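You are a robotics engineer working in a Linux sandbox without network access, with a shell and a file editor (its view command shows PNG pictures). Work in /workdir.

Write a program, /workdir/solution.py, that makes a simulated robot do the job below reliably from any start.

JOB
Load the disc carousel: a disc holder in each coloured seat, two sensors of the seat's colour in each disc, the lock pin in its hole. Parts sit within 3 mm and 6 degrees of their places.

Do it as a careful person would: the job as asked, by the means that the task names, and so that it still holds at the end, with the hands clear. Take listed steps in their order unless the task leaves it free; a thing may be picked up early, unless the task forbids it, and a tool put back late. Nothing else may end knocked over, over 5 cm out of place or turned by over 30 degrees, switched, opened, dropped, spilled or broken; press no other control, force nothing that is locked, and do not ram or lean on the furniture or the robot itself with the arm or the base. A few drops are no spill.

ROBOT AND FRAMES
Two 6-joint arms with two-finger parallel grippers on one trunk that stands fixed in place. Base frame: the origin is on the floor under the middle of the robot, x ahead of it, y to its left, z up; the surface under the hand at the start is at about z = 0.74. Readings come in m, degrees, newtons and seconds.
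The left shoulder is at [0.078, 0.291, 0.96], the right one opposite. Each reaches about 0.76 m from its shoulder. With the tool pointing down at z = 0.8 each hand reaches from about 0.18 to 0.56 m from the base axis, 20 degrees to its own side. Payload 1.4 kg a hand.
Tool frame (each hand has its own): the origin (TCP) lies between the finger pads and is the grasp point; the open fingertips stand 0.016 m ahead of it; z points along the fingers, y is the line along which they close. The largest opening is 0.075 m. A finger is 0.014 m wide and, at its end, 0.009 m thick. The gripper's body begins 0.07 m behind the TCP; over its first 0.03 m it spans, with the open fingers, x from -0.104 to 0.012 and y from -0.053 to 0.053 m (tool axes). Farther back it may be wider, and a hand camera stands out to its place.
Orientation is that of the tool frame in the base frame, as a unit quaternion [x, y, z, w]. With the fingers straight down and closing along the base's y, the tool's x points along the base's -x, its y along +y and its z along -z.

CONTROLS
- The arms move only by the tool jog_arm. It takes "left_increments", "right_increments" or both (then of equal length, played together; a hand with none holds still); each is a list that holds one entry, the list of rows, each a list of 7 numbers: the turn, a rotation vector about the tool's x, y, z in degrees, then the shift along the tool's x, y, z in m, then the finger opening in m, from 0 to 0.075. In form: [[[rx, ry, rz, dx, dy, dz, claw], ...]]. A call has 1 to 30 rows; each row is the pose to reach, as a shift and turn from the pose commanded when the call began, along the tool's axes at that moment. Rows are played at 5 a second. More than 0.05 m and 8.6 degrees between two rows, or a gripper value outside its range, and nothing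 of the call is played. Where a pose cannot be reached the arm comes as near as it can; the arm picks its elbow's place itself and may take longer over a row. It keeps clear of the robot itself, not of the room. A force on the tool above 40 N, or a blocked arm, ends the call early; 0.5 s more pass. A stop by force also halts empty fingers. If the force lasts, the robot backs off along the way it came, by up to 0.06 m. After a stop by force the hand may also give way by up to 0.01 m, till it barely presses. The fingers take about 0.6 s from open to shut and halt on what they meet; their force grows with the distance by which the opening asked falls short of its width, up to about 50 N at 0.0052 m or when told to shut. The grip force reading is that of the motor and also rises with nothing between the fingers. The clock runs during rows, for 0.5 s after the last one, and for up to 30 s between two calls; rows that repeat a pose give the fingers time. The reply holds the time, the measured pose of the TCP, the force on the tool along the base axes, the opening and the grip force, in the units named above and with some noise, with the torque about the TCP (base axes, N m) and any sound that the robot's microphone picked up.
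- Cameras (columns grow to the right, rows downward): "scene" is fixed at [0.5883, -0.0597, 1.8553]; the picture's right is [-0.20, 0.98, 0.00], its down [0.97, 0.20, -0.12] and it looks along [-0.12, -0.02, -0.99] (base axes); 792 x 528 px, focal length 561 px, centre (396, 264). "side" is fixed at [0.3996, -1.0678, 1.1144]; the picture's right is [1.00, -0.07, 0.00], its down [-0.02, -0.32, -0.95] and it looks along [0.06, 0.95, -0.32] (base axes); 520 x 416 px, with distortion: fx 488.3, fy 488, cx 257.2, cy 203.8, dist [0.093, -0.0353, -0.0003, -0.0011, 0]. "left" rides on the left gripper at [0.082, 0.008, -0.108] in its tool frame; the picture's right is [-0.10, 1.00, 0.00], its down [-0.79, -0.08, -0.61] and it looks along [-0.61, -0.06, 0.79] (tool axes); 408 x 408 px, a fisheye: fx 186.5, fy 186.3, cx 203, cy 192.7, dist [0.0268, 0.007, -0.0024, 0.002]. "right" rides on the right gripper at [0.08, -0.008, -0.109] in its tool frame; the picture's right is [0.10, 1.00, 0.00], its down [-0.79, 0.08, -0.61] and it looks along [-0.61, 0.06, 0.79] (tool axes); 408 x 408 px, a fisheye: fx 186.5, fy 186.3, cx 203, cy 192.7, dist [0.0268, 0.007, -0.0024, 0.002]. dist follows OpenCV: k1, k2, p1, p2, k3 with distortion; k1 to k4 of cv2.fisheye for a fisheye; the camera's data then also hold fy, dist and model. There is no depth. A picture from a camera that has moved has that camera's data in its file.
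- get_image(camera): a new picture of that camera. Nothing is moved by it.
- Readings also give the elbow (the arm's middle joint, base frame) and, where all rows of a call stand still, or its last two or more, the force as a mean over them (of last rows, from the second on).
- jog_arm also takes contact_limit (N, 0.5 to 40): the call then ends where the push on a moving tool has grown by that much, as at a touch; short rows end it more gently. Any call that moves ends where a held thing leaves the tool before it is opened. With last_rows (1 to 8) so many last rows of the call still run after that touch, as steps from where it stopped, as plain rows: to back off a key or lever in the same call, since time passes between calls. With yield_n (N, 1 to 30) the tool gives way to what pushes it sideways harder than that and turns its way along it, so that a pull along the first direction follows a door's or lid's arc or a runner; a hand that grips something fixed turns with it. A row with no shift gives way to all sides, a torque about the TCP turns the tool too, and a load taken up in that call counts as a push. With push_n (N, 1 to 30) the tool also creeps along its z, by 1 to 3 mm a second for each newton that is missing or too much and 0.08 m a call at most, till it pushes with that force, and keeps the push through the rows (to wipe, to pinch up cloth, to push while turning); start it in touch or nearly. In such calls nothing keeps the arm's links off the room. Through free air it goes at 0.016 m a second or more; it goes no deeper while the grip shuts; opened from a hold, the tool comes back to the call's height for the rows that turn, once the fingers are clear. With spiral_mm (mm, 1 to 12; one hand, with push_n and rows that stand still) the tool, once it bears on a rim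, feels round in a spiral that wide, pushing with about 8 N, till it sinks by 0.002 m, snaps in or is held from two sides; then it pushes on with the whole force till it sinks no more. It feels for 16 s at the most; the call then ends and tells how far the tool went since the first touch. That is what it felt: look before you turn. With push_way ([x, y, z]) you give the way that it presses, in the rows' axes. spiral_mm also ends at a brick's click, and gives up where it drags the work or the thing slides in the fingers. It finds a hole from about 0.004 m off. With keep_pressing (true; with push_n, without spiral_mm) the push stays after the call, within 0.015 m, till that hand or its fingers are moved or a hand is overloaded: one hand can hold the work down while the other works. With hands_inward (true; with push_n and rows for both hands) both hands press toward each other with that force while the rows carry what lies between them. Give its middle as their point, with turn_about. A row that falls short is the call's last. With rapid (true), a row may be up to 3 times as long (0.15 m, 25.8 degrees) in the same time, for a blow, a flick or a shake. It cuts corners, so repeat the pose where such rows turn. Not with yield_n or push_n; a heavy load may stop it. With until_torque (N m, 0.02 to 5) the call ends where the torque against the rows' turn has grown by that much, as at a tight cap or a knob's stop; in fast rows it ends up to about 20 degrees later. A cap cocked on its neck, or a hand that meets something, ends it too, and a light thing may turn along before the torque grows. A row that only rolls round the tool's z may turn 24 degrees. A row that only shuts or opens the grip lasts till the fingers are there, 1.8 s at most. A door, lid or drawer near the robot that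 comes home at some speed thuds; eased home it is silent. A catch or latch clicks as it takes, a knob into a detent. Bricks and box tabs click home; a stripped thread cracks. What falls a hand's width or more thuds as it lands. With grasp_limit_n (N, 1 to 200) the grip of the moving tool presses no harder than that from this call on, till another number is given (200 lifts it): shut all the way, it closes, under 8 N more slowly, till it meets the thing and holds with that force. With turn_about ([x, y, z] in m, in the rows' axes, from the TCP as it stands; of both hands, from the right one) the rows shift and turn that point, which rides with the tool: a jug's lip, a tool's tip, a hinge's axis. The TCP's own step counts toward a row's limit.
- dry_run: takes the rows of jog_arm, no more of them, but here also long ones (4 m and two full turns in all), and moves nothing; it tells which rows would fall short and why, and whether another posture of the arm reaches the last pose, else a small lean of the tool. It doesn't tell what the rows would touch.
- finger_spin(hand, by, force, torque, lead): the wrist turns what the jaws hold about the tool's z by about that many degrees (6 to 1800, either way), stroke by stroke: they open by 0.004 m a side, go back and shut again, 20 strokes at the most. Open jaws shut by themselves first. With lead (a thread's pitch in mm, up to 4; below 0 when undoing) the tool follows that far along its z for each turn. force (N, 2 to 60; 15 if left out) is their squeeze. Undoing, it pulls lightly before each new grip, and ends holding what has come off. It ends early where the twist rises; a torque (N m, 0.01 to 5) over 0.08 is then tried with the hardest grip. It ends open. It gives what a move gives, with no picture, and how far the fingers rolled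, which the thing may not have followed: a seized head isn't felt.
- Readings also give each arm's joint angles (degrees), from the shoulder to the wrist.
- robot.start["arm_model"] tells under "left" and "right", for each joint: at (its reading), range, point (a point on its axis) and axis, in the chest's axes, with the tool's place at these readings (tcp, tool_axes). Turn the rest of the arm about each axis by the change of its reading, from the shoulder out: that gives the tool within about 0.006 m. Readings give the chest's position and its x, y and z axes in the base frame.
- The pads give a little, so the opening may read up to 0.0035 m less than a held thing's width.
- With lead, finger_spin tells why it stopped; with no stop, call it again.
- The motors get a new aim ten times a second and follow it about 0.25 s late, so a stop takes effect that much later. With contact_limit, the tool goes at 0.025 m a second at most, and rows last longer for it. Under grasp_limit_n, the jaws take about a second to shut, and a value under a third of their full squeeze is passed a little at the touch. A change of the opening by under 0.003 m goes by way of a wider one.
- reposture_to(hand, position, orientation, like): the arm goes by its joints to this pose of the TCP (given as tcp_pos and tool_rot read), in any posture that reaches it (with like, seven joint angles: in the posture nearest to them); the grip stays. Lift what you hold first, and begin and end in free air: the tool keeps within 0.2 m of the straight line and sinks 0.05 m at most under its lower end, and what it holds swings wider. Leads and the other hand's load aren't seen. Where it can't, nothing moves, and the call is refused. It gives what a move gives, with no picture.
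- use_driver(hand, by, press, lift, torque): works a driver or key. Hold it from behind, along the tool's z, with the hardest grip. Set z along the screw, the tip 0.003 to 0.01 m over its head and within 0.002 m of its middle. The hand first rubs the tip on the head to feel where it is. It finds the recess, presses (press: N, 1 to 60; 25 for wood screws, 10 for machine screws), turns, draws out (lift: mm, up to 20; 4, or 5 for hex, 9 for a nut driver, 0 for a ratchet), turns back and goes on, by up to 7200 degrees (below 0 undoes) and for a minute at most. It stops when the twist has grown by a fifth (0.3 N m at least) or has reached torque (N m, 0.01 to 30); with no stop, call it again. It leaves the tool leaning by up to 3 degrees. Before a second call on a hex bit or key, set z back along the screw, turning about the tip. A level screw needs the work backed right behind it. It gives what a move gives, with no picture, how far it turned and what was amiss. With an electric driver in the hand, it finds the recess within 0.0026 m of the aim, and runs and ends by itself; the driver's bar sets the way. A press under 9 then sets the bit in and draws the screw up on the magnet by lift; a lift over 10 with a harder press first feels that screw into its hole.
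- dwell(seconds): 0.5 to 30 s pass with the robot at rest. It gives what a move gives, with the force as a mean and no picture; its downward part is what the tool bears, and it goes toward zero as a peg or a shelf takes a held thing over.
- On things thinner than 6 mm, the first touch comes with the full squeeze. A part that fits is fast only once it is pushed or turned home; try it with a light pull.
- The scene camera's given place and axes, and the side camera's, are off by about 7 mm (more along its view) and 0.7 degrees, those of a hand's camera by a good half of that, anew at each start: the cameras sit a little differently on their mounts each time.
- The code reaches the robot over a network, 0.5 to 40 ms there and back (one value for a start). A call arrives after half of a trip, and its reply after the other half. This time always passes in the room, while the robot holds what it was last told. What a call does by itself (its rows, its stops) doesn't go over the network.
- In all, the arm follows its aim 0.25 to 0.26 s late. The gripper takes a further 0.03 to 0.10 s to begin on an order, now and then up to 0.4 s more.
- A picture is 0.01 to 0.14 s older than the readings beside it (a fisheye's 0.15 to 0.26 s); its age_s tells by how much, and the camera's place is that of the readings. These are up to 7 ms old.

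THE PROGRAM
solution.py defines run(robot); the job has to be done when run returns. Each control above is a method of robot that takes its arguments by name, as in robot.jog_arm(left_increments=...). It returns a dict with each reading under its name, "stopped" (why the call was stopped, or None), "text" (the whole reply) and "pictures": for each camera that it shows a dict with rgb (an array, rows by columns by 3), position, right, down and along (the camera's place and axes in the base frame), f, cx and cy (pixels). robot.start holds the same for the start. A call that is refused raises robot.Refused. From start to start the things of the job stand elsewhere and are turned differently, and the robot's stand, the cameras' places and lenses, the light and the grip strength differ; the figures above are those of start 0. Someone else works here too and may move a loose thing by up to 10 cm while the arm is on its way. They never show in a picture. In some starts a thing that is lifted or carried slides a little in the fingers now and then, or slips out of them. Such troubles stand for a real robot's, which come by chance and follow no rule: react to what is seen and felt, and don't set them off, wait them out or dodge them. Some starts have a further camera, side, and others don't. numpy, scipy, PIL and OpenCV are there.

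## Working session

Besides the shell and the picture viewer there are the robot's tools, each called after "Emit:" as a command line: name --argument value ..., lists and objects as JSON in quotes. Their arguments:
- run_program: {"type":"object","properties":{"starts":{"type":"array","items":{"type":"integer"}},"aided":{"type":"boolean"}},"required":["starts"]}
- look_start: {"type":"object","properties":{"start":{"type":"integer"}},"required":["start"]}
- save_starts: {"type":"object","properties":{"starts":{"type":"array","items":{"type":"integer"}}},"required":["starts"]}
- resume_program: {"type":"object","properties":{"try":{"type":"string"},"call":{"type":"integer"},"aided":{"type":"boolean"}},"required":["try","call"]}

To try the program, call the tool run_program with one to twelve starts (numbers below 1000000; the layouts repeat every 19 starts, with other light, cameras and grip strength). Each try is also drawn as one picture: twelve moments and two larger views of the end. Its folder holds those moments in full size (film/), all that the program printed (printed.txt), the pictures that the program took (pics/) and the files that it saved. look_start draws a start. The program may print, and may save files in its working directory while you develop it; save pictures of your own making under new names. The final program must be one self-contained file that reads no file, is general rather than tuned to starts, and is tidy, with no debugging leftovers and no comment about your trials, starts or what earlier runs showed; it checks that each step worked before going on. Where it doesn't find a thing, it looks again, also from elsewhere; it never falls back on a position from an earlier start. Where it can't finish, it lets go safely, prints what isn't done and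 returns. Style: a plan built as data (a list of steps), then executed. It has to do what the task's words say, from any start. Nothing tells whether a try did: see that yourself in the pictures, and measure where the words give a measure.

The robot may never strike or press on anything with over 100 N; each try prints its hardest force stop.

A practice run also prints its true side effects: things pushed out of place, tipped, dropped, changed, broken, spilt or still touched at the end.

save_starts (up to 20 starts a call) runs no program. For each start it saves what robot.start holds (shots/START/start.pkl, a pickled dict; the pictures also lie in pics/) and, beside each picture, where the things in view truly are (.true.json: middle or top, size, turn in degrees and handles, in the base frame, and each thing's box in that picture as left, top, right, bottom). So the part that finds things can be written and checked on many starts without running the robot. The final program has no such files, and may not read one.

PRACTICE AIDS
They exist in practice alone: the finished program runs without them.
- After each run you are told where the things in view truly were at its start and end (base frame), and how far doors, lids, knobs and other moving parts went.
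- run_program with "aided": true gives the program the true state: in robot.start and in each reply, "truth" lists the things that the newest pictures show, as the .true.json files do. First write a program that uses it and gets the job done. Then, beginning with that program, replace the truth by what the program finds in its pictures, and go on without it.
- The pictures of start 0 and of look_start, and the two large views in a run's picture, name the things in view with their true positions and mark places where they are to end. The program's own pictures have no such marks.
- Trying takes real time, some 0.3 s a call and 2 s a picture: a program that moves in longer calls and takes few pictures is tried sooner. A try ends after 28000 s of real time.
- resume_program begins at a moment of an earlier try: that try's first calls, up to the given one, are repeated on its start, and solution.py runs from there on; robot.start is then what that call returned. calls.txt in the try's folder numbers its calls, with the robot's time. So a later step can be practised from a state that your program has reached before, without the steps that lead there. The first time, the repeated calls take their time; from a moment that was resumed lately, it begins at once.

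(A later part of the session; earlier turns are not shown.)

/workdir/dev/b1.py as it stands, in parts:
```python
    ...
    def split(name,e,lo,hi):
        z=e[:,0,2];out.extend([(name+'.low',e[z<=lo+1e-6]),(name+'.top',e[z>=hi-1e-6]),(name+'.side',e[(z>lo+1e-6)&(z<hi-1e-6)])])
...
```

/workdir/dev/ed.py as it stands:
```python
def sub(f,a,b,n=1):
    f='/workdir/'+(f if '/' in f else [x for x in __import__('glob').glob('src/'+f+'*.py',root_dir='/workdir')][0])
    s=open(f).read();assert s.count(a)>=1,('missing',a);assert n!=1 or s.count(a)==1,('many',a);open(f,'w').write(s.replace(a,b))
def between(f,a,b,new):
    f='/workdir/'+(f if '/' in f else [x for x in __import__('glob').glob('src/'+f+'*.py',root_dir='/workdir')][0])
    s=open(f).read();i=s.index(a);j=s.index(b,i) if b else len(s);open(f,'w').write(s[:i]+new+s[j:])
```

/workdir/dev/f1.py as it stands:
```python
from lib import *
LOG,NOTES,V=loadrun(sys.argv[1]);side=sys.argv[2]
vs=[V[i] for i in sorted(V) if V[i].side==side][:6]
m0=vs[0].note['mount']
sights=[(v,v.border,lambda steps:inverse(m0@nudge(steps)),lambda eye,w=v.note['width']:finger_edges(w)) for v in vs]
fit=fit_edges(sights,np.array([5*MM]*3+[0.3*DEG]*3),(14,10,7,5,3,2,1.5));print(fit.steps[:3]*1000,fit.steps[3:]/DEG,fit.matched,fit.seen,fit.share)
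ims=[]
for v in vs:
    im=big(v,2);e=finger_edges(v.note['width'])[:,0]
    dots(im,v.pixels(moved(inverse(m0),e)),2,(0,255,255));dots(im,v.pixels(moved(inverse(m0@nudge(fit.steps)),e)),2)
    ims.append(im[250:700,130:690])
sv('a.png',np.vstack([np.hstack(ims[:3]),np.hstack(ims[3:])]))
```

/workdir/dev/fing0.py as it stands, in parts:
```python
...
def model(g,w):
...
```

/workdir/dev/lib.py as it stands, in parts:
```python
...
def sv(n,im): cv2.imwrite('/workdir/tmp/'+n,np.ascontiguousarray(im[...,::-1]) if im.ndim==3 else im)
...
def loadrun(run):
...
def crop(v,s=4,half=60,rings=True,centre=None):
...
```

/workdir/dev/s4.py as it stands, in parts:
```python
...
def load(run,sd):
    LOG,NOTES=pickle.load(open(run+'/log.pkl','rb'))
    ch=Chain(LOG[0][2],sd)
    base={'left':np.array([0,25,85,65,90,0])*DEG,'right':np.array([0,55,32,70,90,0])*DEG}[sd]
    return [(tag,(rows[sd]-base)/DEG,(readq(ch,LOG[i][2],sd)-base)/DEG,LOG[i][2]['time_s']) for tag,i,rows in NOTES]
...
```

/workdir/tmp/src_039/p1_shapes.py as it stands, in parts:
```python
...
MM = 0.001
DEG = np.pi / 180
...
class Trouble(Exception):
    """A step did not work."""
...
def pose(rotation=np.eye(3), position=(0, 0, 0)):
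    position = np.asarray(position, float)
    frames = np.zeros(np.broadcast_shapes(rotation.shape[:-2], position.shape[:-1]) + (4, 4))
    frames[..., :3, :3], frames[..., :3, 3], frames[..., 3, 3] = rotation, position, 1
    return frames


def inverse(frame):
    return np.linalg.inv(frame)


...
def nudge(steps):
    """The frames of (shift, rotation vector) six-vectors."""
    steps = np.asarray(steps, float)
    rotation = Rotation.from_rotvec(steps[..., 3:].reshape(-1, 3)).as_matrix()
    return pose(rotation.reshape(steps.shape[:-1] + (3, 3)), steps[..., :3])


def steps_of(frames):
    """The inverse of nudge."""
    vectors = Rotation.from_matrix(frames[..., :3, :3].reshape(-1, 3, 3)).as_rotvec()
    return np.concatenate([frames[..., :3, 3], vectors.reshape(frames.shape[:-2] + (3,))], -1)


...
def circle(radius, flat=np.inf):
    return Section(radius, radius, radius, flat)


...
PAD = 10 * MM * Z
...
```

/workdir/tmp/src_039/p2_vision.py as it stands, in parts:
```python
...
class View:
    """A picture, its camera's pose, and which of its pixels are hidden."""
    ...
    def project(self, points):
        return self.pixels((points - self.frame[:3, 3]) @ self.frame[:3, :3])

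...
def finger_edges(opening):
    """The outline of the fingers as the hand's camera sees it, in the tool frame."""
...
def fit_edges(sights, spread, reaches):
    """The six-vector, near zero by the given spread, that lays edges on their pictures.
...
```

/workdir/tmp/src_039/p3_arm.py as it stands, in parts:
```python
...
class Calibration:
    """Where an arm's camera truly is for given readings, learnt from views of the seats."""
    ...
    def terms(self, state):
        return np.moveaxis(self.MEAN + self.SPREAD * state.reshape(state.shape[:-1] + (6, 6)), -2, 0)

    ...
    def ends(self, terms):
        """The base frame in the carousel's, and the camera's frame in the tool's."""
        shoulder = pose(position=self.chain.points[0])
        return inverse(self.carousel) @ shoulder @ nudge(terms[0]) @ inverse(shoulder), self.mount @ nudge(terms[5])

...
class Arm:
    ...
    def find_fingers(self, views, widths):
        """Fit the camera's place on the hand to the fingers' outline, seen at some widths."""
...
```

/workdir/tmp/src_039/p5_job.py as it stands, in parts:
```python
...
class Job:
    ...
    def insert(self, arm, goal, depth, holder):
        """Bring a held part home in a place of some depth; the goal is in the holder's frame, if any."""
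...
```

View /workdir/tmp/a.png

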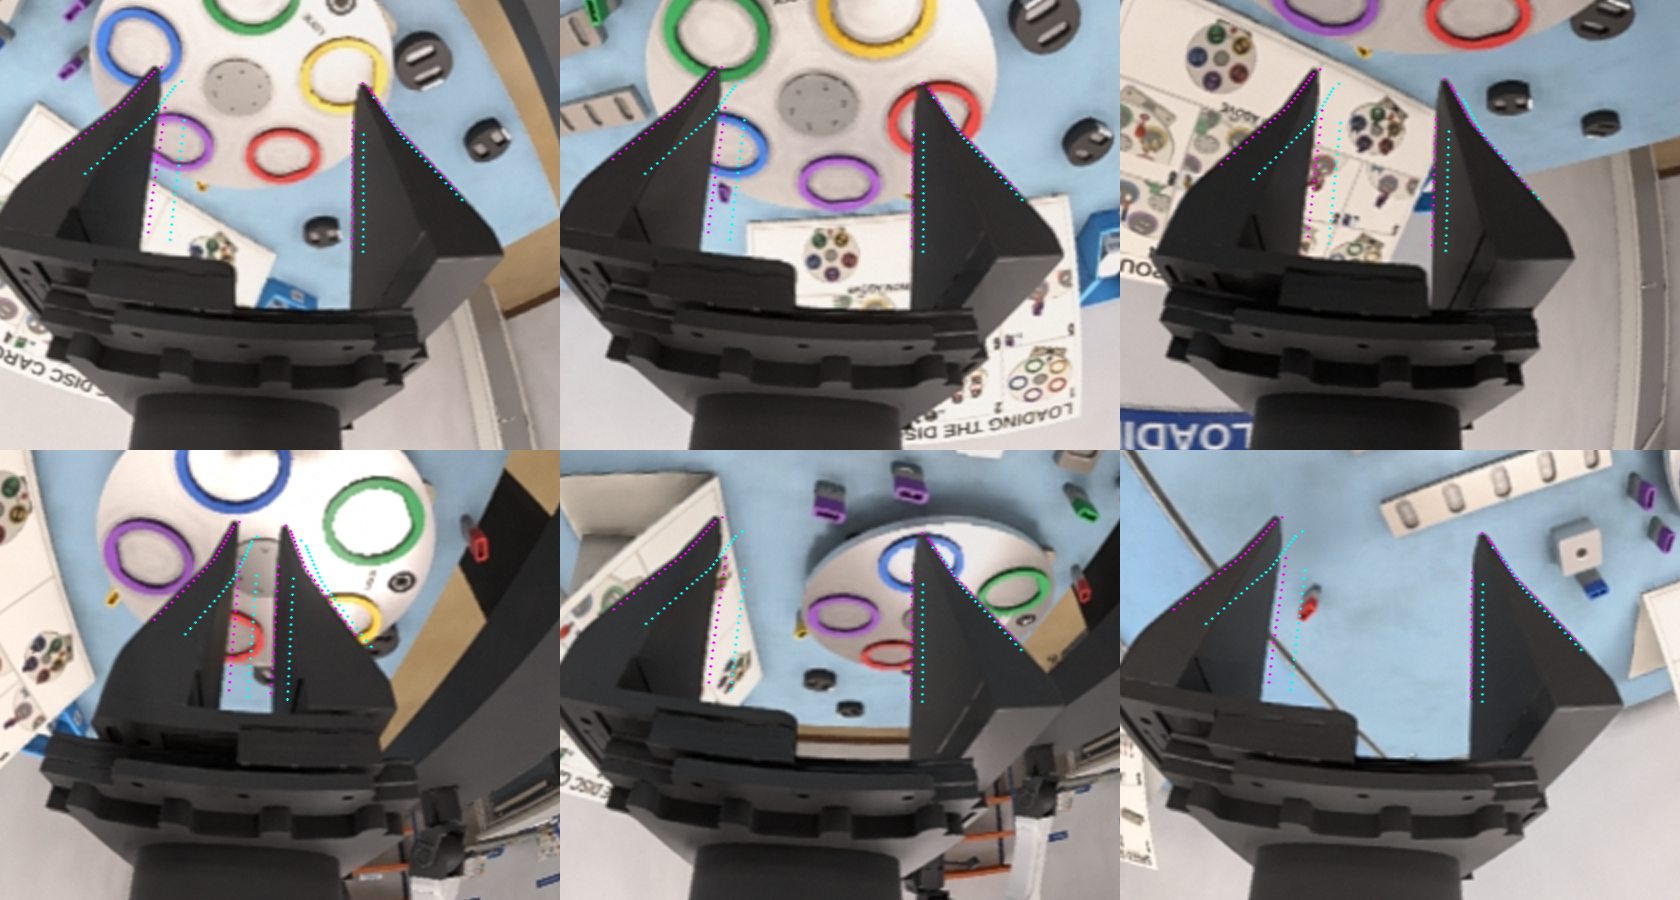

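```bash
cd /workdir; cat > dev/f2.py <<'E'
from lib import *
def first_views(run):
    LOG,NOTES=pickle.load(open(run+'/log.pkl','rb'));P=pickle.load(open(run+'/pics0.pkl','rb'));out={'left':[],'right':[]}
    for k,i,sd,d in NOTES:
        if k=='look' and len(out[sd])<6:
            pic=dict(LOG[i-1][2]['pictures'][sd]);pic['rgb']=P[i-1];out[sd].append((pic,d['width'],d['mount'],d['state']))
    return out
import os
if __name__=='__main__':
    D={}
    for run in sorted(glob.glob('runs/03[4-9]_*')):
        s=int(run.split('start')[1])
        if os.path.exists(run+'/pics0.pkl') and s not in D:
            try: D[s]=first_views(run)
            except Exception as e: print(run,e)
    pickle.dump(D,open('tmp/fingers.pkl','wb'));print(sorted(D))
E
python3 dev/f2.py; cat > dev/f3.py <<'E'
from lib import *
D=pickle.load(open('tmp/fingers.pkl','rb'))
def views(s,side):
    out=[]
    for pic,w,m,st in D[s][side]:
        p=dict(pic);p['rgb']=cv2.imdecode(p['rgb'],1);out.append((View(p,np.eye(4)),w))
    return out,D[s][side][0][2],D[s][side][-1][3]
def ff(vs,m0,rot,reaches,tr=5):
    sights=[(v,v.border,lambda steps:inverse(m0@nudge(steps)),lambda eye,w=w:finger_edges(w)) for v,w in vs]
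    return fit_edges(sights,np.array([tr*MM]*3+[rot*DEG]*3),reaches)
def show(f): return f"{(f.steps[:3]*1000).round(1)}{(f.steps[3:]/DEG).round(2)} {f.share:.2f}"
if __name__=='__main__':
  for s in sorted(D):
    for side in ('left','right'):
        if len(D[s][side])<6: continue
        vs,m0,st=views(s,side)
        print(s,side[0],show(ff(vs,m0,0.3,(14,10,7,5,3,2,1.5))),'|',show(ff(vs,m0,0.3,(20,14,14,10,10,7,7,5,5,3,2,1.5))),'|',show(ff(vs,m0,0.8,(20,14,14,10,10,7,7,5,5,3,2,1.5))),'| learnt',((Calibration.SPREAD*st.reshape(6,6))[5]/np.r_[[MM]*3,[DEG]*3]).round(1))
E
python3 dev/f3.py
```

```text
[35, 46, 54, 56, 57, 58, 59, 60, 61, 62, 63, 64, 65, 66, 67, 68, 69, 70, 71, 72, 73, 74, 75, 76, 77]
35 l [  0.2   0.8 -10.6][ 0.23 -0.03  0.12] 0.59 | [  0.2   0.8 -10.6][ 0.23 -0.03  0.12] 0.59 | [-5.7  1.7 -7.8][ 0.9   2.68 -2.15] 0.59 | learnt [ 2.3  3.8  4.3 -0.3  0.2 -0.1]
35 r [-0.2 -0.2  0.3][0.07 0.08 0.04] 0.87 | [-0.2 -0.2  0.3][0.07 0.08 0.04] 0.87 | [-0.3 -0.1  0.3][0.11 0.13 0.03] 0.87 | learnt [ 3.4 -0.9 -8.   0.4 -0.  -0.1]
46 l [-1.3 -0.5 -3.6][ 0.56 -0.17 -0.02] 0.94 | [-1.3 -0.5 -3.6][ 0.56 -0.18 -0.02] 0.94 | [-0.9 -0.1 -3.5][ 0.77 -0.32  0.01] 0.94 | learnt [-0.9  0.9 -6.4  0.4 -0.2 -0.1]
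46 r [-0.5  0.3  1.9][0.11 0.26 0.17] 0.93 | [-0.5  0.3  1.9][0.11 0.26 0.17] 0.93 | [-0.9  0.3  2. ][0.15 0.41 0.14] 0.92 | learnt [-2.   1.5 -1.3 -0.2  0.6  0. ]
54 l [-4.3 -0.3  4.7][-0.03  0.18 -0.07] 0.88 | [-4.3 -0.3  4.7][-0.03  0.17 -0.07] 0.88 | [-4.7 -0.3  4.8][-0.04  0.33 -0.13] 0.87 | learnt [-3.5  2.5  0.5 -0.3 -0.1  0.1]
54 r [-0.1 -2.9 -6.3][0.4  0.3  0.06] 0.91 | [-0.1 -2.9 -6.3][0.4  0.3  0.06] 0.91 | [-0.9 -2.4 -6.2][ 0.61  0.58 -0.03] 0.91 | learnt [ 0.3 -2.6 -9.1  0.1  0.2  0.3]
56 l [1.2 0.  4.3][ 0.03 -0.01  0.41] 0.92 | [1.2 0.  4.3][ 0.02 -0.01  0.41] 0.92 | [1.5 0.  4.4][ 0.03 -0.14  0.49] 0.93 | learnt [ 2.7  1.3  1.3 -0.3 -0.4  0.5]
56 r [-3.5 -4.6  9.9][0.48 0.29 0.27] 0.90 | [-3.5 -4.6  9.9][0.48 0.3  0.27] 0.90 | [-4.  -4.2  9.9][0.67 0.49 0.24] 0.90 | learnt [-3.8 -2.1  6.4  0.4  0.3  0.4]
57 l [-1.9  1.2  0.2][0.19 0.01 0.05] 0.92 | [-1.9  1.2  0.2][0.19 0.01 0.05] 0.92 | [-1.9  1.3  0.2][0.25 0.01 0.06] 0.92 | learnt [-0.9  2.6 -2.3 -0.2 -0.3  0.3]
57 r [ 0.7 -3.2  0.4][0.16 0.18 0.08] 0.93 | [ 0.7 -3.2  0.4][0.16 0.18 0.08] 0.93 | [ 0.4 -3.1  0.4][0.22 0.31 0.04] 0.92 | learnt [ 1.3 -1.9 -2.7 -0.3  0.1  0.2]
58 l [-0.1 -1.9  4.7][ 0.18 -0.07  0.08] 0.95 | [-0.1 -1.9  4.7][ 0.18 -0.07  0.08] 0.95 | [ 0.1 -1.8  4.7][ 0.24 -0.14  0.11] 0.95 | learnt [ 0.8 -0.3  2.1  0.  -0.3  0. ]
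58 r [-1.7  0.6  6.1][0.17 0.13 0.11] 0.94 | [-1.7  0.7  6.1][0.17 0.13 0.11] 0.94 | [-1.8  0.8  6.1][0.22 0.18 0.11] 0.94 | learnt [-1.2  1.4  3.  -0.1  0.1  0.4]
59 l [ 1.7 -2.7 -0.8][ 0.33  0.1  -0.12] 0.91 | [ 1.7 -2.7 -0.8][ 0.33  0.1  -0.12] 0.91 | [ 1.4 -2.4 -0.9][ 0.47  0.19 -0.18] 0.91 | learnt [ 1.6 -1.2 -4.5  0.1  0.3 -0.3]
59 r [ 1.9 -6.2  2.9][-0.08 -0.07 -0.32] 0.94 | [ 1.9 -6.2  2.9][-0.08 -0.07 -0.32] 0.94 | [ 1.8 -6.3  2.9][-0.14 -0.05 -0.38] 0.94 | learnt [ 2.2 -3.7 -0.1 -0.4 -0.1 -0.2]
60 l [-0.   0.9  0.4][0.19 0.01 0.13] 0.94 | [-0.   0.9  0.4][0.19 0.01 0.13] 0.94 | [0.1 1.1 0.4][ 0.24 -0.02  0.15] 0.94 | learnt [ 0.5  2.  -2.2 -0.2  0.   0. ]
60 r [-0.7 -5.1 -0.6][ 0.12  0.21 -0.05] 0.90 | [-0.7 -5.1 -0.6][ 0.12  0.21 -0.05] 0.90 | [-1.4 -4.9 -0.5][ 0.19  0.45 -0.15] 0.89 | learnt [-1.3 -3.4 -3.9 -0.3  0.4  0.1]
61 l [ 1.9 -4.3  9.5][0.41 0.12 0.3 ] 0.88 | [ 1.9 -4.3  9.5][0.41 0.11 0.3 ] 0.88 | [ 1.9 -4.1  9.5][0.55 0.13 0.31] 0.88 | learnt [ 2.  -2.3  7.3  0.2  0.2  0.3]
61 r [-3.5 -4.5  7.9][ 0.13  0.05 -0.23] 0.93 | [-3.5 -4.5  7.9][ 0.13  0.05 -0.23] 0.93 | [-3.8 -4.4  7.9][ 0.17  0.15 -0.3 ] 0.93 | learnt [-2.9 -1.9  4.3 -0.  -0.1 -0. ]
62 l [ 4.  -4.4  1.5][0.12 0.19 0.14] 0.89 | [ 4.  -4.4  1.5][0.12 0.19 0.13] 0.89 | [ 3.6 -4.3  1.4][0.16 0.33 0.08] 0.89 | learnt [ 4.6 -2.5 -1.  -0.3  0.1  0.1]
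62 r [-0.7 -1.1  6.4][0.26 0.28 0.31] 0.92 | [-0.7 -1.1  6.4][0.26 0.28 0.31] 0.92 | [-1.  -0.9  6.5][0.35 0.43 0.29] 0.92 | learnt [-0.3  0.8  3.3 -0.   0.3  0.4]
63 l [-2.   3.7  1.1][ 0.   -0.03  0.07] 0.90 | [-2.   3.7  1.1][-0.   -0.02  0.06] 0.90 | [-1.9  3.7  1.1][-0.   -0.05  0.08] 0.90 | learnt [-1.5  4.8 -2.3 -0.6 -0.1  0.2]
63 r [-1.1 -1.8 -2.5][ 0.38  0.03 -0.11] 0.91 | [-1.1 -1.8 -2.5][ 0.38  0.03 -0.11] 0.91 | [-1.3 -1.5 -2.5][ 0.51  0.1  -0.15] 0.92 | learnt [-0.2 -0.7 -5.6 -0.  -0.2  0.4]
64 l [ 2.3 -2.   6.6][ 0.37 -0.2  -0.07] 0.88 | [ 2.3 -2.   6.6][ 0.36 -0.21 -0.07] 0.88 | [ 2.8 -1.7  6.7][ 0.5  -0.39 -0.03] 0.90 | learnt [ 3.4  0.2  3.   0.2 -0.5 -0. ]
64 r [0.5 2.  5.5][-0.13  0.15  0.16] 0.93 | [0.5 2.  5.5][-0.13  0.15  0.16] 0.93 | [0.3 1.9 5.5][-0.17  0.24  0.15] 0.93 | learnt [-0.2  2.7  2.9 -0.5  0.4  0.1]
65 l [1.6 0.9 8. ][-0.07  0.21  0.17] 0.90 | [1.6 0.9 8. ][-0.07  0.22  0.17] 0.90 | [1.1 0.9 7.9][-0.08  0.43  0.12] 0.91 | learnt [ 1.9  2.9  4.3 -0.3  0.3  0.1]
65 r [6.7 4.4 7.4][-0.1  -0.22  0.08] 0.49 | [ 6.6  3.7 11.9][-0.15  0.19  0.  ] 0.95 | [ 6.3  3.6 11.9][-0.19  0.31 -0.03] 0.95 | learnt [ 5.1  5.   8.6 -0.5  0.6 -0.4]
66 l [ 4.4  0.6 -0.6][ 0.29 -0.04  0.13] 0.93 | [ 4.4  0.6 -0.6][ 0.29 -0.04  0.13] 0.93 | [ 4.6  0.8 -0.6][ 0.4  -0.11  0.17] 0.92 | learnt [ 4.1  2.4 -4.  -0.   0.2 -0.4]
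66 r [-6.2 -4.2 -0.3][ 0.17 -0.04 -0.17] 0.88 | [-6.2 -4.3 -0.3][ 0.17 -0.05 -0.16] 0.88 | [-6.2 -4.  -0.3][ 0.26 -0.07 -0.19] 0.88 | learnt [-5.8 -2.  -4.8 -0.4 -0.3  0.2]
67 l [ 0.6 -2.9  7.7][0.32 0.22 0.22] 0.91 | [ 0.6 -2.9  7.7][0.32 0.22 0.22] 0.91 | [ 0.3 -2.7  7.7][0.42 0.32 0.19] 0.91 | learnt [ 1.1 -1.4  4.5  0.   0.2  0.1]
67 r [ 2.  -1.6  5.1][ 0.16  0.24 -0.03] 0.90 | [ 1.9 -1.6  5.1][ 0.16  0.24 -0.03] 0.90 | [ 1.5 -1.5  5.1][ 0.23  0.42 -0.1 ] 0.90 | learnt [ 2.1 -0.2  1.9 -0.2  0.2 -0.1]
68 l [-1.   0.1  3.7][ 0.06 -0.03  0.24] 0.93 | [-1.   0.1  3.7][ 0.05 -0.03  0.24] 0.93 | [-0.6  0.1  3.7][ 0.05 -0.15  0.31] 0.92 | learnt [-0.1  1.9  1.  -0.2 -0.2  0.2]
68 r [-2.1  1.8  2.6][-0.22  0.28  0.11] 0.92 | [-2.1  1.8  2.6][-0.22  0.28  0.11] 0.92 | [-2.6  1.6  2.6][-0.29  0.47  0.05] 0.91 | learnt [-2.5  3.  -0.3 -0.6  0.3  0.1]
69 l [-0.2 -3.3  4. ][ 0.08  0.11 -0.25] 0.92 | [-0.2 -3.3  4. ][ 0.08  0.11 -0.25] 0.92 | [-0.7 -3.2  4. ][ 0.13  0.28 -0.37] 0.92 | learnt [-0.6 -1.1  0.7 -0.1  0.3 -0.4]
69 r [-0.1  1.8  1.3][0.08 0.1  0.22] 0.90 | [-0.1  1.8  1.3][0.08 0.1  0.22] 0.90 | [-0.1  1.9  1.3][0.11 0.11 0.24] 0.91 | learnt [ 0.2  3.4 -2.2 -0.3 -0.1  0.2]
70 l [2.4 2.7 1.3][ 0.14  0.23 -0.09] 0.93 | [2.4 2.7 1.3][ 0.14  0.23 -0.09] 0.93 | [1.9 2.8 1.2][ 0.2   0.4  -0.16] 0.93 | learnt [ 4.6  4.1 -1.6 -0.1 -0.1  0.4]
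70 r [ 2.  -0.2 -6.7][0.01 0.25 0.27] 0.91 | [ 2.  -0.2 -6.7][0.01 0.26 0.27] 0.91 | [ 1.7 -0.2 -6.7][0.03 0.38 0.26] 0.90 | learnt [ 0.3  0.7 -9.5 -0.4  0.7 -0.2]
71 l [1.1 3.  6. ][-0.    0.04  0.37] 0.89 | [1.1 3.  6. ][-0.    0.04  0.37] 0.89 | [1.4 3.  6. ][-0.01 -0.08  0.47] 0.89 | learnt [ 0.7  4.7  3.5 -0.3  0.3 -0.3]
71 r [ 1.3  0.7 -4. ][ 0.05 -0.02 -0.09] 0.93 | [ 1.4  0.7 -4. ][ 0.05 -0.03 -0.09] 0.93 | [ 1.3  0.8 -4. ][ 0.06 -0.02 -0.1 ] 0.93 | learnt [ 1.2  1.5 -6.2 -0.4 -0.  -0. ]
72 l [ 0.9 -1.9  6.6][0.06 0.11 0.17] 0.91 | [ 0.9 -1.9  6.6][0.06 0.11 0.17] 0.91 | [ 0.8 -1.9  6.6][0.07 0.16 0.17] 0.92 | learnt [ 1.6  0.3  3.2 -0.2  0.1  0.2]
72 r [-1.7 -2.9  5.6][-0.03  0.11  0.06] 0.87 | [-1.7 -2.9  5.6][-0.03  0.11  0.06] 0.88 | [-1.9 -2.9  5.6][-0.04  0.16  0.05] 0.88 | learnt [-2.7 -1.1  2.5 -0.3  0.3 -0.1]
73 l [-0.5  3.4 12.2][ 0.06  0.13 -0.  ] 0.89 | [-0.5  3.4 12.2][ 0.06  0.13 -0.  ] 0.89 | [-0.8  3.5 12.2][ 0.09  0.26 -0.05] 0.90 | learnt [-0.1  5.5  8.8  0.   0.1  0. ]
73 r [-0.9  1.  -3.6][-0.01  0.04  0.21] 0.93 | [-0.9  1.  -3.6][-0.01  0.04  0.21] 0.93 | [-0.8  1.  -3.6][-0.02  0.02  0.26] 0.93 | learnt [-0.6  0.9 -5.8 -0.4  0.   0.3]
74 l [-1.8 -3.9 -3.7][ 0.28 -0.05 -0.21] 0.93 | [-1.8 -3.9 -3.7][ 0.28 -0.05 -0.21] 0.93 | [-1.8 -3.7 -3.7][ 0.39 -0.02 -0.24] 0.94 | learnt [-1.5 -2.8 -6.9 -0.1 -0.1 -0.3]
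74 r [ 5.  -2.3  4.3][ 0.3   0.04 -0.21] 0.90 | [ 5.  -2.3  4.3][ 0.3   0.04 -0.21] 0.90 | [ 4.5 -2.1  4.3][ 0.4  0.2 -0.3] 0.90 | learnt [ 4.8 -0.6  1.2  0.1  0.1 -0.3]
75 l [ 2.  -0.5  6.1][ 0.16 -0.09 -0.06] 0.93 | [ 2.  -0.5  6.1][ 0.16 -0.09 -0.06] 0.93 | [ 2.1 -0.4  6.1][ 0.21 -0.13 -0.06] 0.93 | learnt [ 4.1  1.6  2.7 -0.1 -0.5  0.2]
75 r [-1.2 -6.2 -2.3][0.03 0.25 0.28] 0.90 | [-1.2 -6.2 -2.3][0.03 0.25 0.28] 0.90 | [-1.4 -6.2 -2.3][0.05 0.33 0.29] 0.90 | learnt [-1.3 -5.2 -5.2 -0.4  0.2  0.3]
76 l [-1.7 -0.9  6. ][ 0.27 -0.03 -0.13] 0.91 | [-1.7 -0.9  6. ][ 0.27 -0.03 -0.13] 0.91 | [-1.8 -0.7  5.9][ 0.37  0.   -0.16] 0.91 | learnt [-0.8  1.1  3.3  0.1 -0.4  0.2]
76 r [ 0.7 -1.6  3.5][0.14 0.16 0.1 ] 0.92 | [ 0.7 -1.6  3.5][0.14 0.16 0.1 ] 0.92 | [ 0.5 -1.5  3.6][0.2  0.25 0.09] 0.91 | learnt [ 1.3 -0.   0.8 -0.1  0.   0.2]
77 l [-2.3 -2.2  3.9][0.2  0.29 0.2 ] 0.92 | [-2.3 -2.2  3.9][0.2  0.29 0.2 ] 0.92 | [-2.6 -2.1  3.9][0.26 0.4  0.17] 0.94 | learnt [-0.9 -0.5  0.3 -0.1  0.1  0.3]
77 r [ 2.1 -1.7  2.8][ 0.05 -0.06 -0.4 ] 0.91 | [ 2.1 -1.7  2.8][ 0.05 -0.06 -0.4 ] 0.91 | [ 1.9 -1.6  2.8][ 0.07  0.01 -0.47] 0.91 | learnt [ 2.9 -0.9 -0.6 -0.4 -0.3 -0.1]
```

```bash
cd /workdir; cat > dev/f4.py <<'E'
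from f3 import *
rng=np.random.default_rng(0);R=(14,10,7,5,3,2,1.5);R2=(14,14,10,10,7,5,3,2,1.5)
ds=[];fails={R:0,R2:0};n=0
for s in sorted(D):
    for side in ('left','right'):
        if len(D[s][side])<6: continue
        vs,m0,st=views(s,side);m1=m0@nudge((Calibration.SPREAD*st.reshape(6,6))[5])
        a=ff(vs,m0,0.3,R);b=ff(vs,m1,0.3,R2)
        d=steps_of(inverse(pose(position=PAD))@m0@nudge(a.steps)@inverse(m1@nudge(b.steps))@pose(position=PAD))
        if a.share>.8: ds.append(d)
        if a.share<.8 or b.share<.86: print(s,side,show(a),show(b))
        for k in range(3):
            m2=m1@nudge(np.r_[rng.normal(0,3*MM,3),0,0,0]);n+=1
            for r in fails: fails[r]+=ff(vs,m2,0.3,r).share<0.8
ds=np.array(ds)/np.r_[[MM]*3,[DEG]*3];print(ds.mean(0),ds.std(0),np.abs(ds).max(0),fails,n)
E
python3 dev/f4.py; grep -n "STEP\|TAKE\|DRAG\|DOWN\|HUNT\|stray\|TROUBLE\|GAVE\|TEXT\|WIDER" runs/039_start73/log.txt | sed -n '/yellow sensor in the inner/,$p' | cut -d: -f2- | cut -c1-220
```

```text
35 left [  0.2   0.8 -10.6][ 0.23 -0.03  0.12] 0.59 [ -2.3  -3.2 -14.9][ 0.37 -0.1   0.13] 0.59
65 right [6.7 4.4 7.4][-0.1  -0.22  0.08] 0.49 [ 0.7 -1.6  3.3][ 0.19 -0.11  0.31] 0.95
72 right [-1.7 -2.9  5.6][-0.03  0.11  0.06] 0.87 [ 0.2 -2.1  3.2][0.16 0.08 0.07] 0.86
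[ 0.0207 -0.0036  0.0106  0.0107  0.0452  0.0005] [0.0384 0.0515 0.0433 0.0863 0.0778 0.1473] [0.0983 0.113  0.1519 0.2229 0.1819 0.3659] {(14, 10, 7, 5, 3, 2, 1.5): np.int64(3), (14, 14, 10, 10, 7, 5, 3, 2, 1.5): np.int64(3)} 150
 567 STEP yellow sensor in the inner slot loose 3
 567  TAKE right yel[104.5 -171.5 29.0]104/0.92  tilt 0 w [10.6] pad [0.0 0.0 26.0] skew [0. 0.] cost 0.5 last True
 599 STEP yellow sensor in the outer slot loose 2
 599  TAKE right yel[-155.7 -258.4 29.0]155/0.59 ROUGH tilt -32 w [25.0] pad [-4.6 -1.9 35.3] skew [0. 0.] cost 13.1 last False
 600 TEXT {'right hand out of reach, approached as far as the arm can': "row 26 (row 26: the arm would meet the robot's body; short by 0.016 m and 0.0 degrees)"}
 601 TROUBLE the right arm was stopped: out of reach
 601  TAKE right yel[-155.7 -258.4 29.0]155/0.59 ROUGH tilt -32 w [24.0] pad [-4.3 -2.5 35.3] skew [0. 0.] cost 19.8 last False
 615 TROUBLE the fingers missed the part
 627  HUNT [-146.1 -257.3 43.8] ['yellow'] found []
 642  HUNT [-120.0 0.0 0.0] ['yellow'] found []
 654  HUNT [140.0 0.0 0.0] ['yellow'] found []
 666  HUNT [-120.0 -240.0 0.0] ['yellow'] found []
 680  HUNT [-120.0 240.0 0.0] ['yellow'] found []
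 694  HUNT [140.0 -240.0 0.0] ['yellow'] found []
 700   WIDER 5 0.08 [-0.2 -5.2 -4.0][0.5 -0.1 0.0]
 704   WIDER 4 0.08 [2.8 -4.0 -2.5][0.4 0.3 0.2]
 708  HUNT [140.0 240.0 0.0] ['yellow'] found []
 722  HUNT [-120.0 -480.0 0.0] ['yellow'] found []
 736  HUNT [-120.0 480.0 0.0] ['yellow'] found []
 750  HUNT [140.0 -480.0 0.0] ['yellow'] found []
 764  HUNT [140.0 480.0 0.0] ['yellow'] found []
 764 GAVE UP ['ora[-51.9 -485.8 33.8]0/0.94']
 789  HUNT [-120.0 0.0 0.0] ['yellow'] found []
 801  HUNT [140.0 0.0 0.0] ['yellow'] found []
 813  HUNT [-120.0 -240.0 0.0] ['yellow'] found []
 827  HUNT [-120.0 240.0 0.0] ['yellow'] found []
 841  HUNT [140.0 -240.0 0.0] ['yellow'] found []
 855   WIDER 7 0.08 [-5.8 -3.0 -1.2][0.7 -0.5 -0.1]
 855  HUNT [140.0 240.0 0.0] ['yellow'] found []
 869  HUNT [-120.0 -480.0 0.0] ['yellow'] found []
 883  HUNT [-120.0 480.0 0.0] ['yellow'] found []
 897  HUNT [140.0 -480.0 0.0] ['yellow'] found []
 911  HUNT [140.0 480.0 0.0] ['yellow'] found []
 911 STEP yellow sensor in the outer slot loose 1
 911 GAVE UP ['ora[-51.9 -485.8 33.8]0/0.94']
 936  HUNT [-120.0 0.0 0.0] ['yellow'] found []
 948  HUNT [140.0 0.0 0.0] ['yellow'] found []
 960  HUNT [-120.0 -240.0 0.0] ['yellow'] found []
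 974  HUNT [-120.0 240.0 0.0] ['yellow'] found []
 988  HUNT [140.0 -240.0 0.0] ['yellow'] found []
1002  HUNT [140.0 240.0 0.0] ['yellow'] found []
1016  HUNT [-120.0 -480.0 0.0] ['yellow'] found []
1030  HUNT [-120.0 480.0 0.0] ['yellow'] found []
1044  HUNT [140.0 -480.0 0.0] ['yellow'] found []
1058  HUNT [140.0 480.0 0.0] ['yellow'] found []
1058 STEP yellow sensor in the outer slot loose 1
1058 GAVE UP ['ora[-51.9 -485.8 33.8]0/0.94']
1058 STEP lock pin in its hole loose 1
1060  TAKE right ora[-51.9 -485.8 33.8]0/0.94  tilt 8 w [22.2] pad [0.0 0.0 44.9] skew [0. 0.] cost 8.4 last True
1107  HUNT [-120.0 0.0 0.0] ['yellow'] found []
1119  HUNT [140.0 0.0 0.0] ['yellow'] found []
1131  HUNT [-120.0 -240.0 0.0] ['yellow'] found []
1145  HUNT [-120.0 240.0 0.0] ['yellow'] found []
1159  HUNT [140.0 -240.0 0.0] ['yellow'] found []
1173  HUNT [140.0 240.0 0.0] ['yellow'] found []
1187  HUNT [-120.0 -480.0 0.0] ['yellow'] found []
1201  HUNT [-120.0 480.0 0.0] ['yellow'] found []
1215  HUNT [140.0 -480.0 0.0] ['yellow'] found []
1229  HUNT [140.0 480.0 0.0] ['yellow'] found []
1242 STEP yellow sensor in the outer slot loose 0
1242 GAVE UP []
1265  HUNT [-120.0 0.0 0.0] ['yellow'] found []
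1277  HUNT [140.0 0.0 0.0] ['yellow'] found []
1289  HUNT [-120.0 -240.0 0.0] ['yellow'] found []
1303  HUNT [-120.0 240.0 0.0] ['yellow'] found []
1317  HUNT [140.0 -240.0 0.0] ['yellow'] found []
1327   WIDER 7 0.11 [-1.0 4.6 -2.8][-0.6 -0.5 -0.5]
1331  HUNT [140.0 240.0 0.0] ['yellow'] found []
1345  HUNT [-120.0 -480.0 0.0] ['yellow'] found []
1359  HUNT [-120.0 480.0 0.0] ['yellow'] found []
1373  HUNT [140.0 -480.0 0.0] ['yellow'] found []
1387  HUNT [140.0 480.0 0.0] ['yellow'] found []
```

```bash
cd /workdir; ls -d runs/*start35; python3 dev/f1.py $(ls -d runs/03[4-9]_start35 | head -1) left
```

```text
runs/029_start35
runs/031_start35
runs/032_start35
runs/033_start35
runs/034_start35
runs/035_start35
runs/036_start35
runs/037_start35Traceback (most recent call last):
  File "/workdir/dev/f1.py", line 4, in <module>
    m0=vs[0].note['mount']
       ~~^^^
IndexError: list index out of range
```

View /workdir/tmp/a.png

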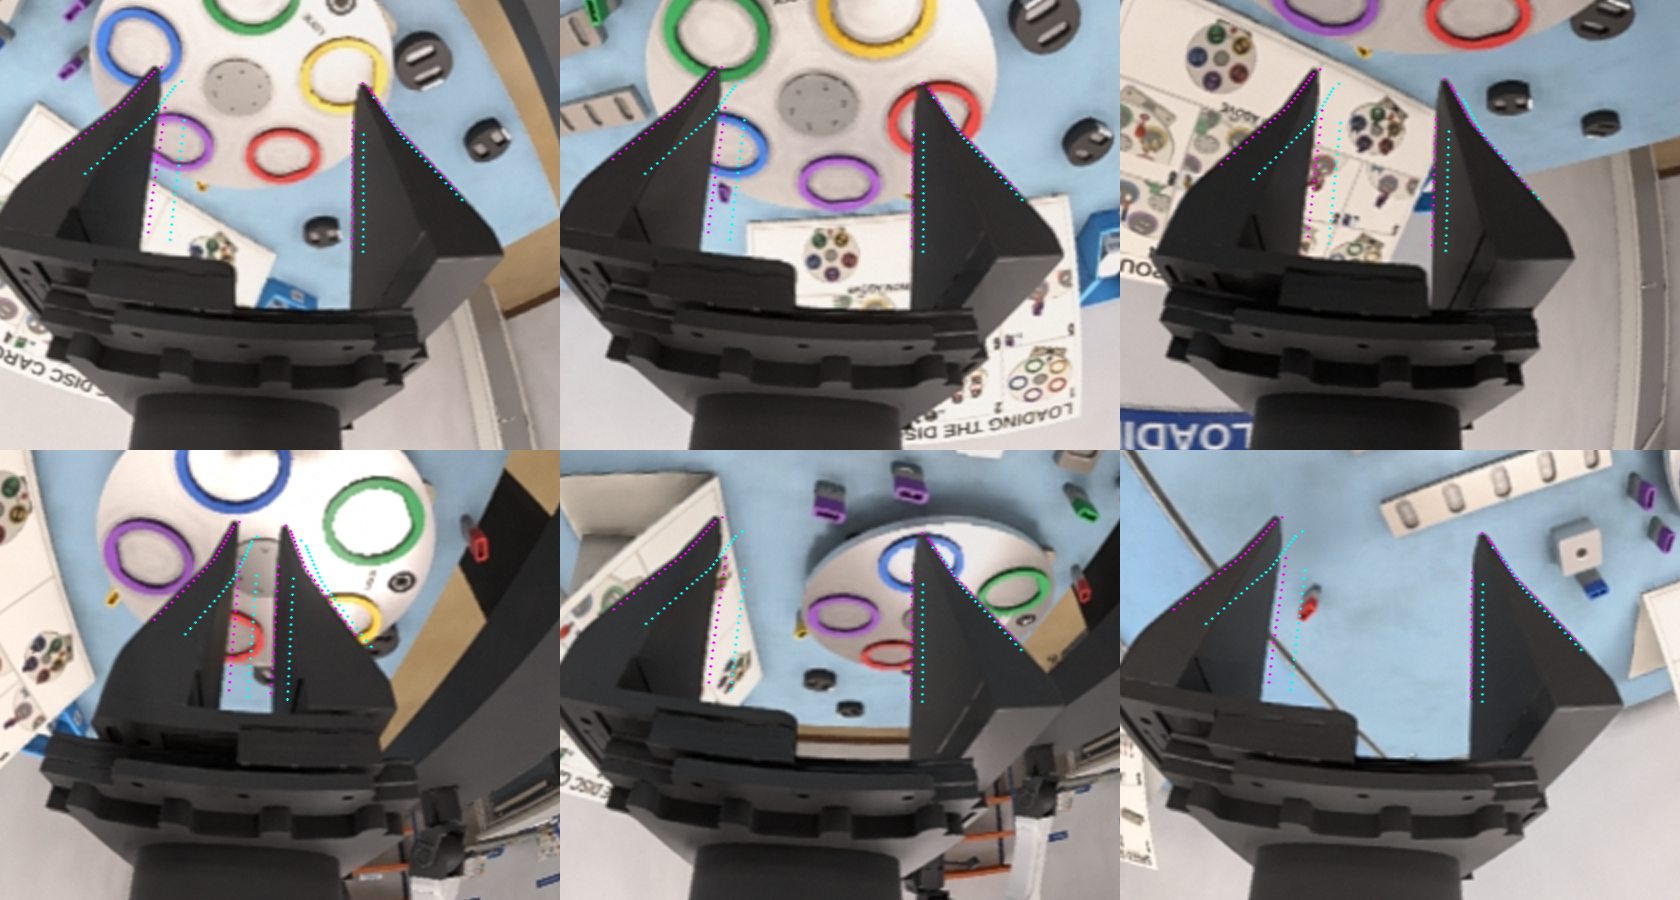

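```bash
cd /workdir; for r in 029 031 032; do python3 dev/f1.py runs/${r}_start35 left 2>&1 | tail -1; done; sed -n '/^ 599 STEP/,/^ 627  HUNT/p' runs/039_start73/log.txt | cut -c1-170; cat dev/v2.py
```

```text
[1.9258 2.234  7.0708] [-0.1284  0.142   0.0413] 440 480 0.9166666666666666
[2.0116 2.2599 7.0291] [-0.1026  0.1206  0.0573] 424 480 0.8833333333333333
[1.9802 2.2571 6.952 ] [-0.13    0.1277  0.0496] 429 480 0.89375
 599 STEP yellow sensor in the outer slot loose 2
 599  TAKE right yel[-155.7 -258.4 29.0]155/0.59 ROUGH tilt -32 w [25.0] pad [-4.6 -1.9 35.3] skew [0. 0.] cost 13.1 last False
 600 TEXT {'right hand out of reach, approached as far as the arm can': "row 26 (row 26: the arm would meet the robot's body; short by 0.016 m and 0.0 degrees)"}
 601 TROUBLE the right arm was stopped: out of reach
 601  TAKE right yel[-155.7 -258.4 29.0]155/0.59 ROUGH tilt -32 w [24.0] pad [-4.3 -2.5 35.3] skew [0. 0.] cost 19.8 last False
 605   look r True 120 0.97 tip moved [-0.4 0.1 0.2] q [-15, 24, 128, 57, 101, -18]
 605     refit yellow 0/0 [0.0 0.0 0.0][0.0 0.0 -0.0] at [-155.7 -258.4 0.0] 155.2
 606   line z [57.5] miss [-0.1 -0.0 -0.0] F [0.4, 0.8, 1.6]
 608   look r True 114 0.98 tip moved [-0.3 0.2 -0.2] q [-15, 30, 131, 48, 101, -19]
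 608     refit yellow 0/0 [0.0 0.0 0.0][0.0 0.0 -0.0] at [-155.7 -258.4 0.0] 155.2
 608   settle True 0 [0.6 0.2 -0.3] -> [0.6 0.2 -0.3][0.2 0.3 0.1]
 609   line z [43.7] miss [-2.3 -2.3 2.0] F [0.2, 0.6, 2.2]
 611   settle True 2 [-2.3 -2.3 2.1] -> [-0.6 0.1 -0.1][-0.1 0.2 0.2]
 613   look r True 95 0.95 tip moved [0.2 -0.2 -0.1] q [-15, 33, 132, 44, 102, -19]
 613     refit yellow 0/0 [0.0 0.0 0.0][0.0 0.0 -0.0] at [-155.7 -258.4 0.0] 155.2
 614   grip [0.0 0.2] 40.6
 615   grip [31.0 31.4] 0.0
 615 TROUBLE the fingers missed the part
 619   look r True 37 1.03 tip moved [0.1 0.1 0.3] q [-35, 15, 105, 57, 91, -1]
 623   look r True 68 1.08 tip moved [0.0 -0.1 0.1] q [-50, 13, 108, 57, 91, -40]
 627   look r True 54 1.1 tip moved [-0.1 -0.9 -0.3] q [-19, 13, 108, 57, 90, 38]
 627  HUNT [-146.1 -257.3 43.8] ['yellow'] found []
from lib import *
# v2.py scale half RUN:idx ...
s,half=int(sys.argv[1]),int(sys.argv[2]);ims=[];C={}
for a in sys.argv[3:]:
    r,i=a.split(':');i=int(i)
    if r not in C: C[r]=loadrun(r)[2]
    v=C[r][i]
    centre=None
    if v.refits and half<200: centre=v.project(Part(v.refits[-1][0],v.refits[-1][1]['frame']).head[None])[0]
    for b in crop(v,s,half,centre=centre):
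        b=b.copy();cv2.putText(b,a,(3,14),0,0.5,(255,255,0),1);ims.append(b)
n=min(len(ims),max(2,1700//(2*half*s)//2*2));ims+=[ims[0]*0]*(-len(ims)%n)
sv('a.png',np.vstack([np.hstack(ims[i:i+n]) for i in range(0,len(ims),n)]))
```

```bash
cd /workdir; cat > tmp/e.py <<'E'
import sys;sys.path.insert(0,'dev')
from ed import *
between('p3','    def find_fingers(self','',"""    def find_fingers(self, views, widths):
        \"\"\"Fit the camera's place on the hand to the fingers' outline, seen at some widths.\"\"\"
        _, guess = self.model.ends(self.model.terms(self.model.state))
        sights = [(view, view.border, lambda steps: inverse(guess @ nudge(steps)),
                   lambda eye, width=width: finger_edges(width)) for view, width in zip(views, widths)]
        fit = fit_edges(sights, np.array([5 * MM] * 3 + [0.3 * DEG] * 3), (14, 14, 10, 10, 7, 5, 3, 2, 1.5))
        if fit.share < 0.5:
            raise Trouble(f"the {self.side} camera doesn't show the fingers")
        self.mount = guess @ nudge(fit.steps)
""")
E
python3 tmp/e.py; cat > dev/v4.py <<'E'
from lib import *
# v4.py RUN x y z(mm) idx...
V=loadrun(sys.argv[1])[2];P=np.array(list(map(float,sys.argv[2:5])))*MM;ims=[]
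for i in map(int,sys.argv[5:]):
    v=V[i];im=crop(v,2,204,centre=(204,204))[1];u=v.project(P[None])[0]*2
    cv2.circle(im,tuple(int(x) for x in u),22,(255,0,255),1);cv2.putText(im,str(i),(3,20),0,0.7,(255,255,0),2);ims.append(cv2.resize(im,None,fx=.7,fy=.7,interpolation=cv2.INTER_AREA))
ims+=[ims[0]*0]*(-len(ims)%3)
sv('a.png',np.vstack([np.hstack(ims[i:i+3]) for i in range(0,len(ims),3)]))
E
python3 dev/v4.py 039_73 -165 -262 15 52 56 605 619 623 627
```

```text
(no output)
```

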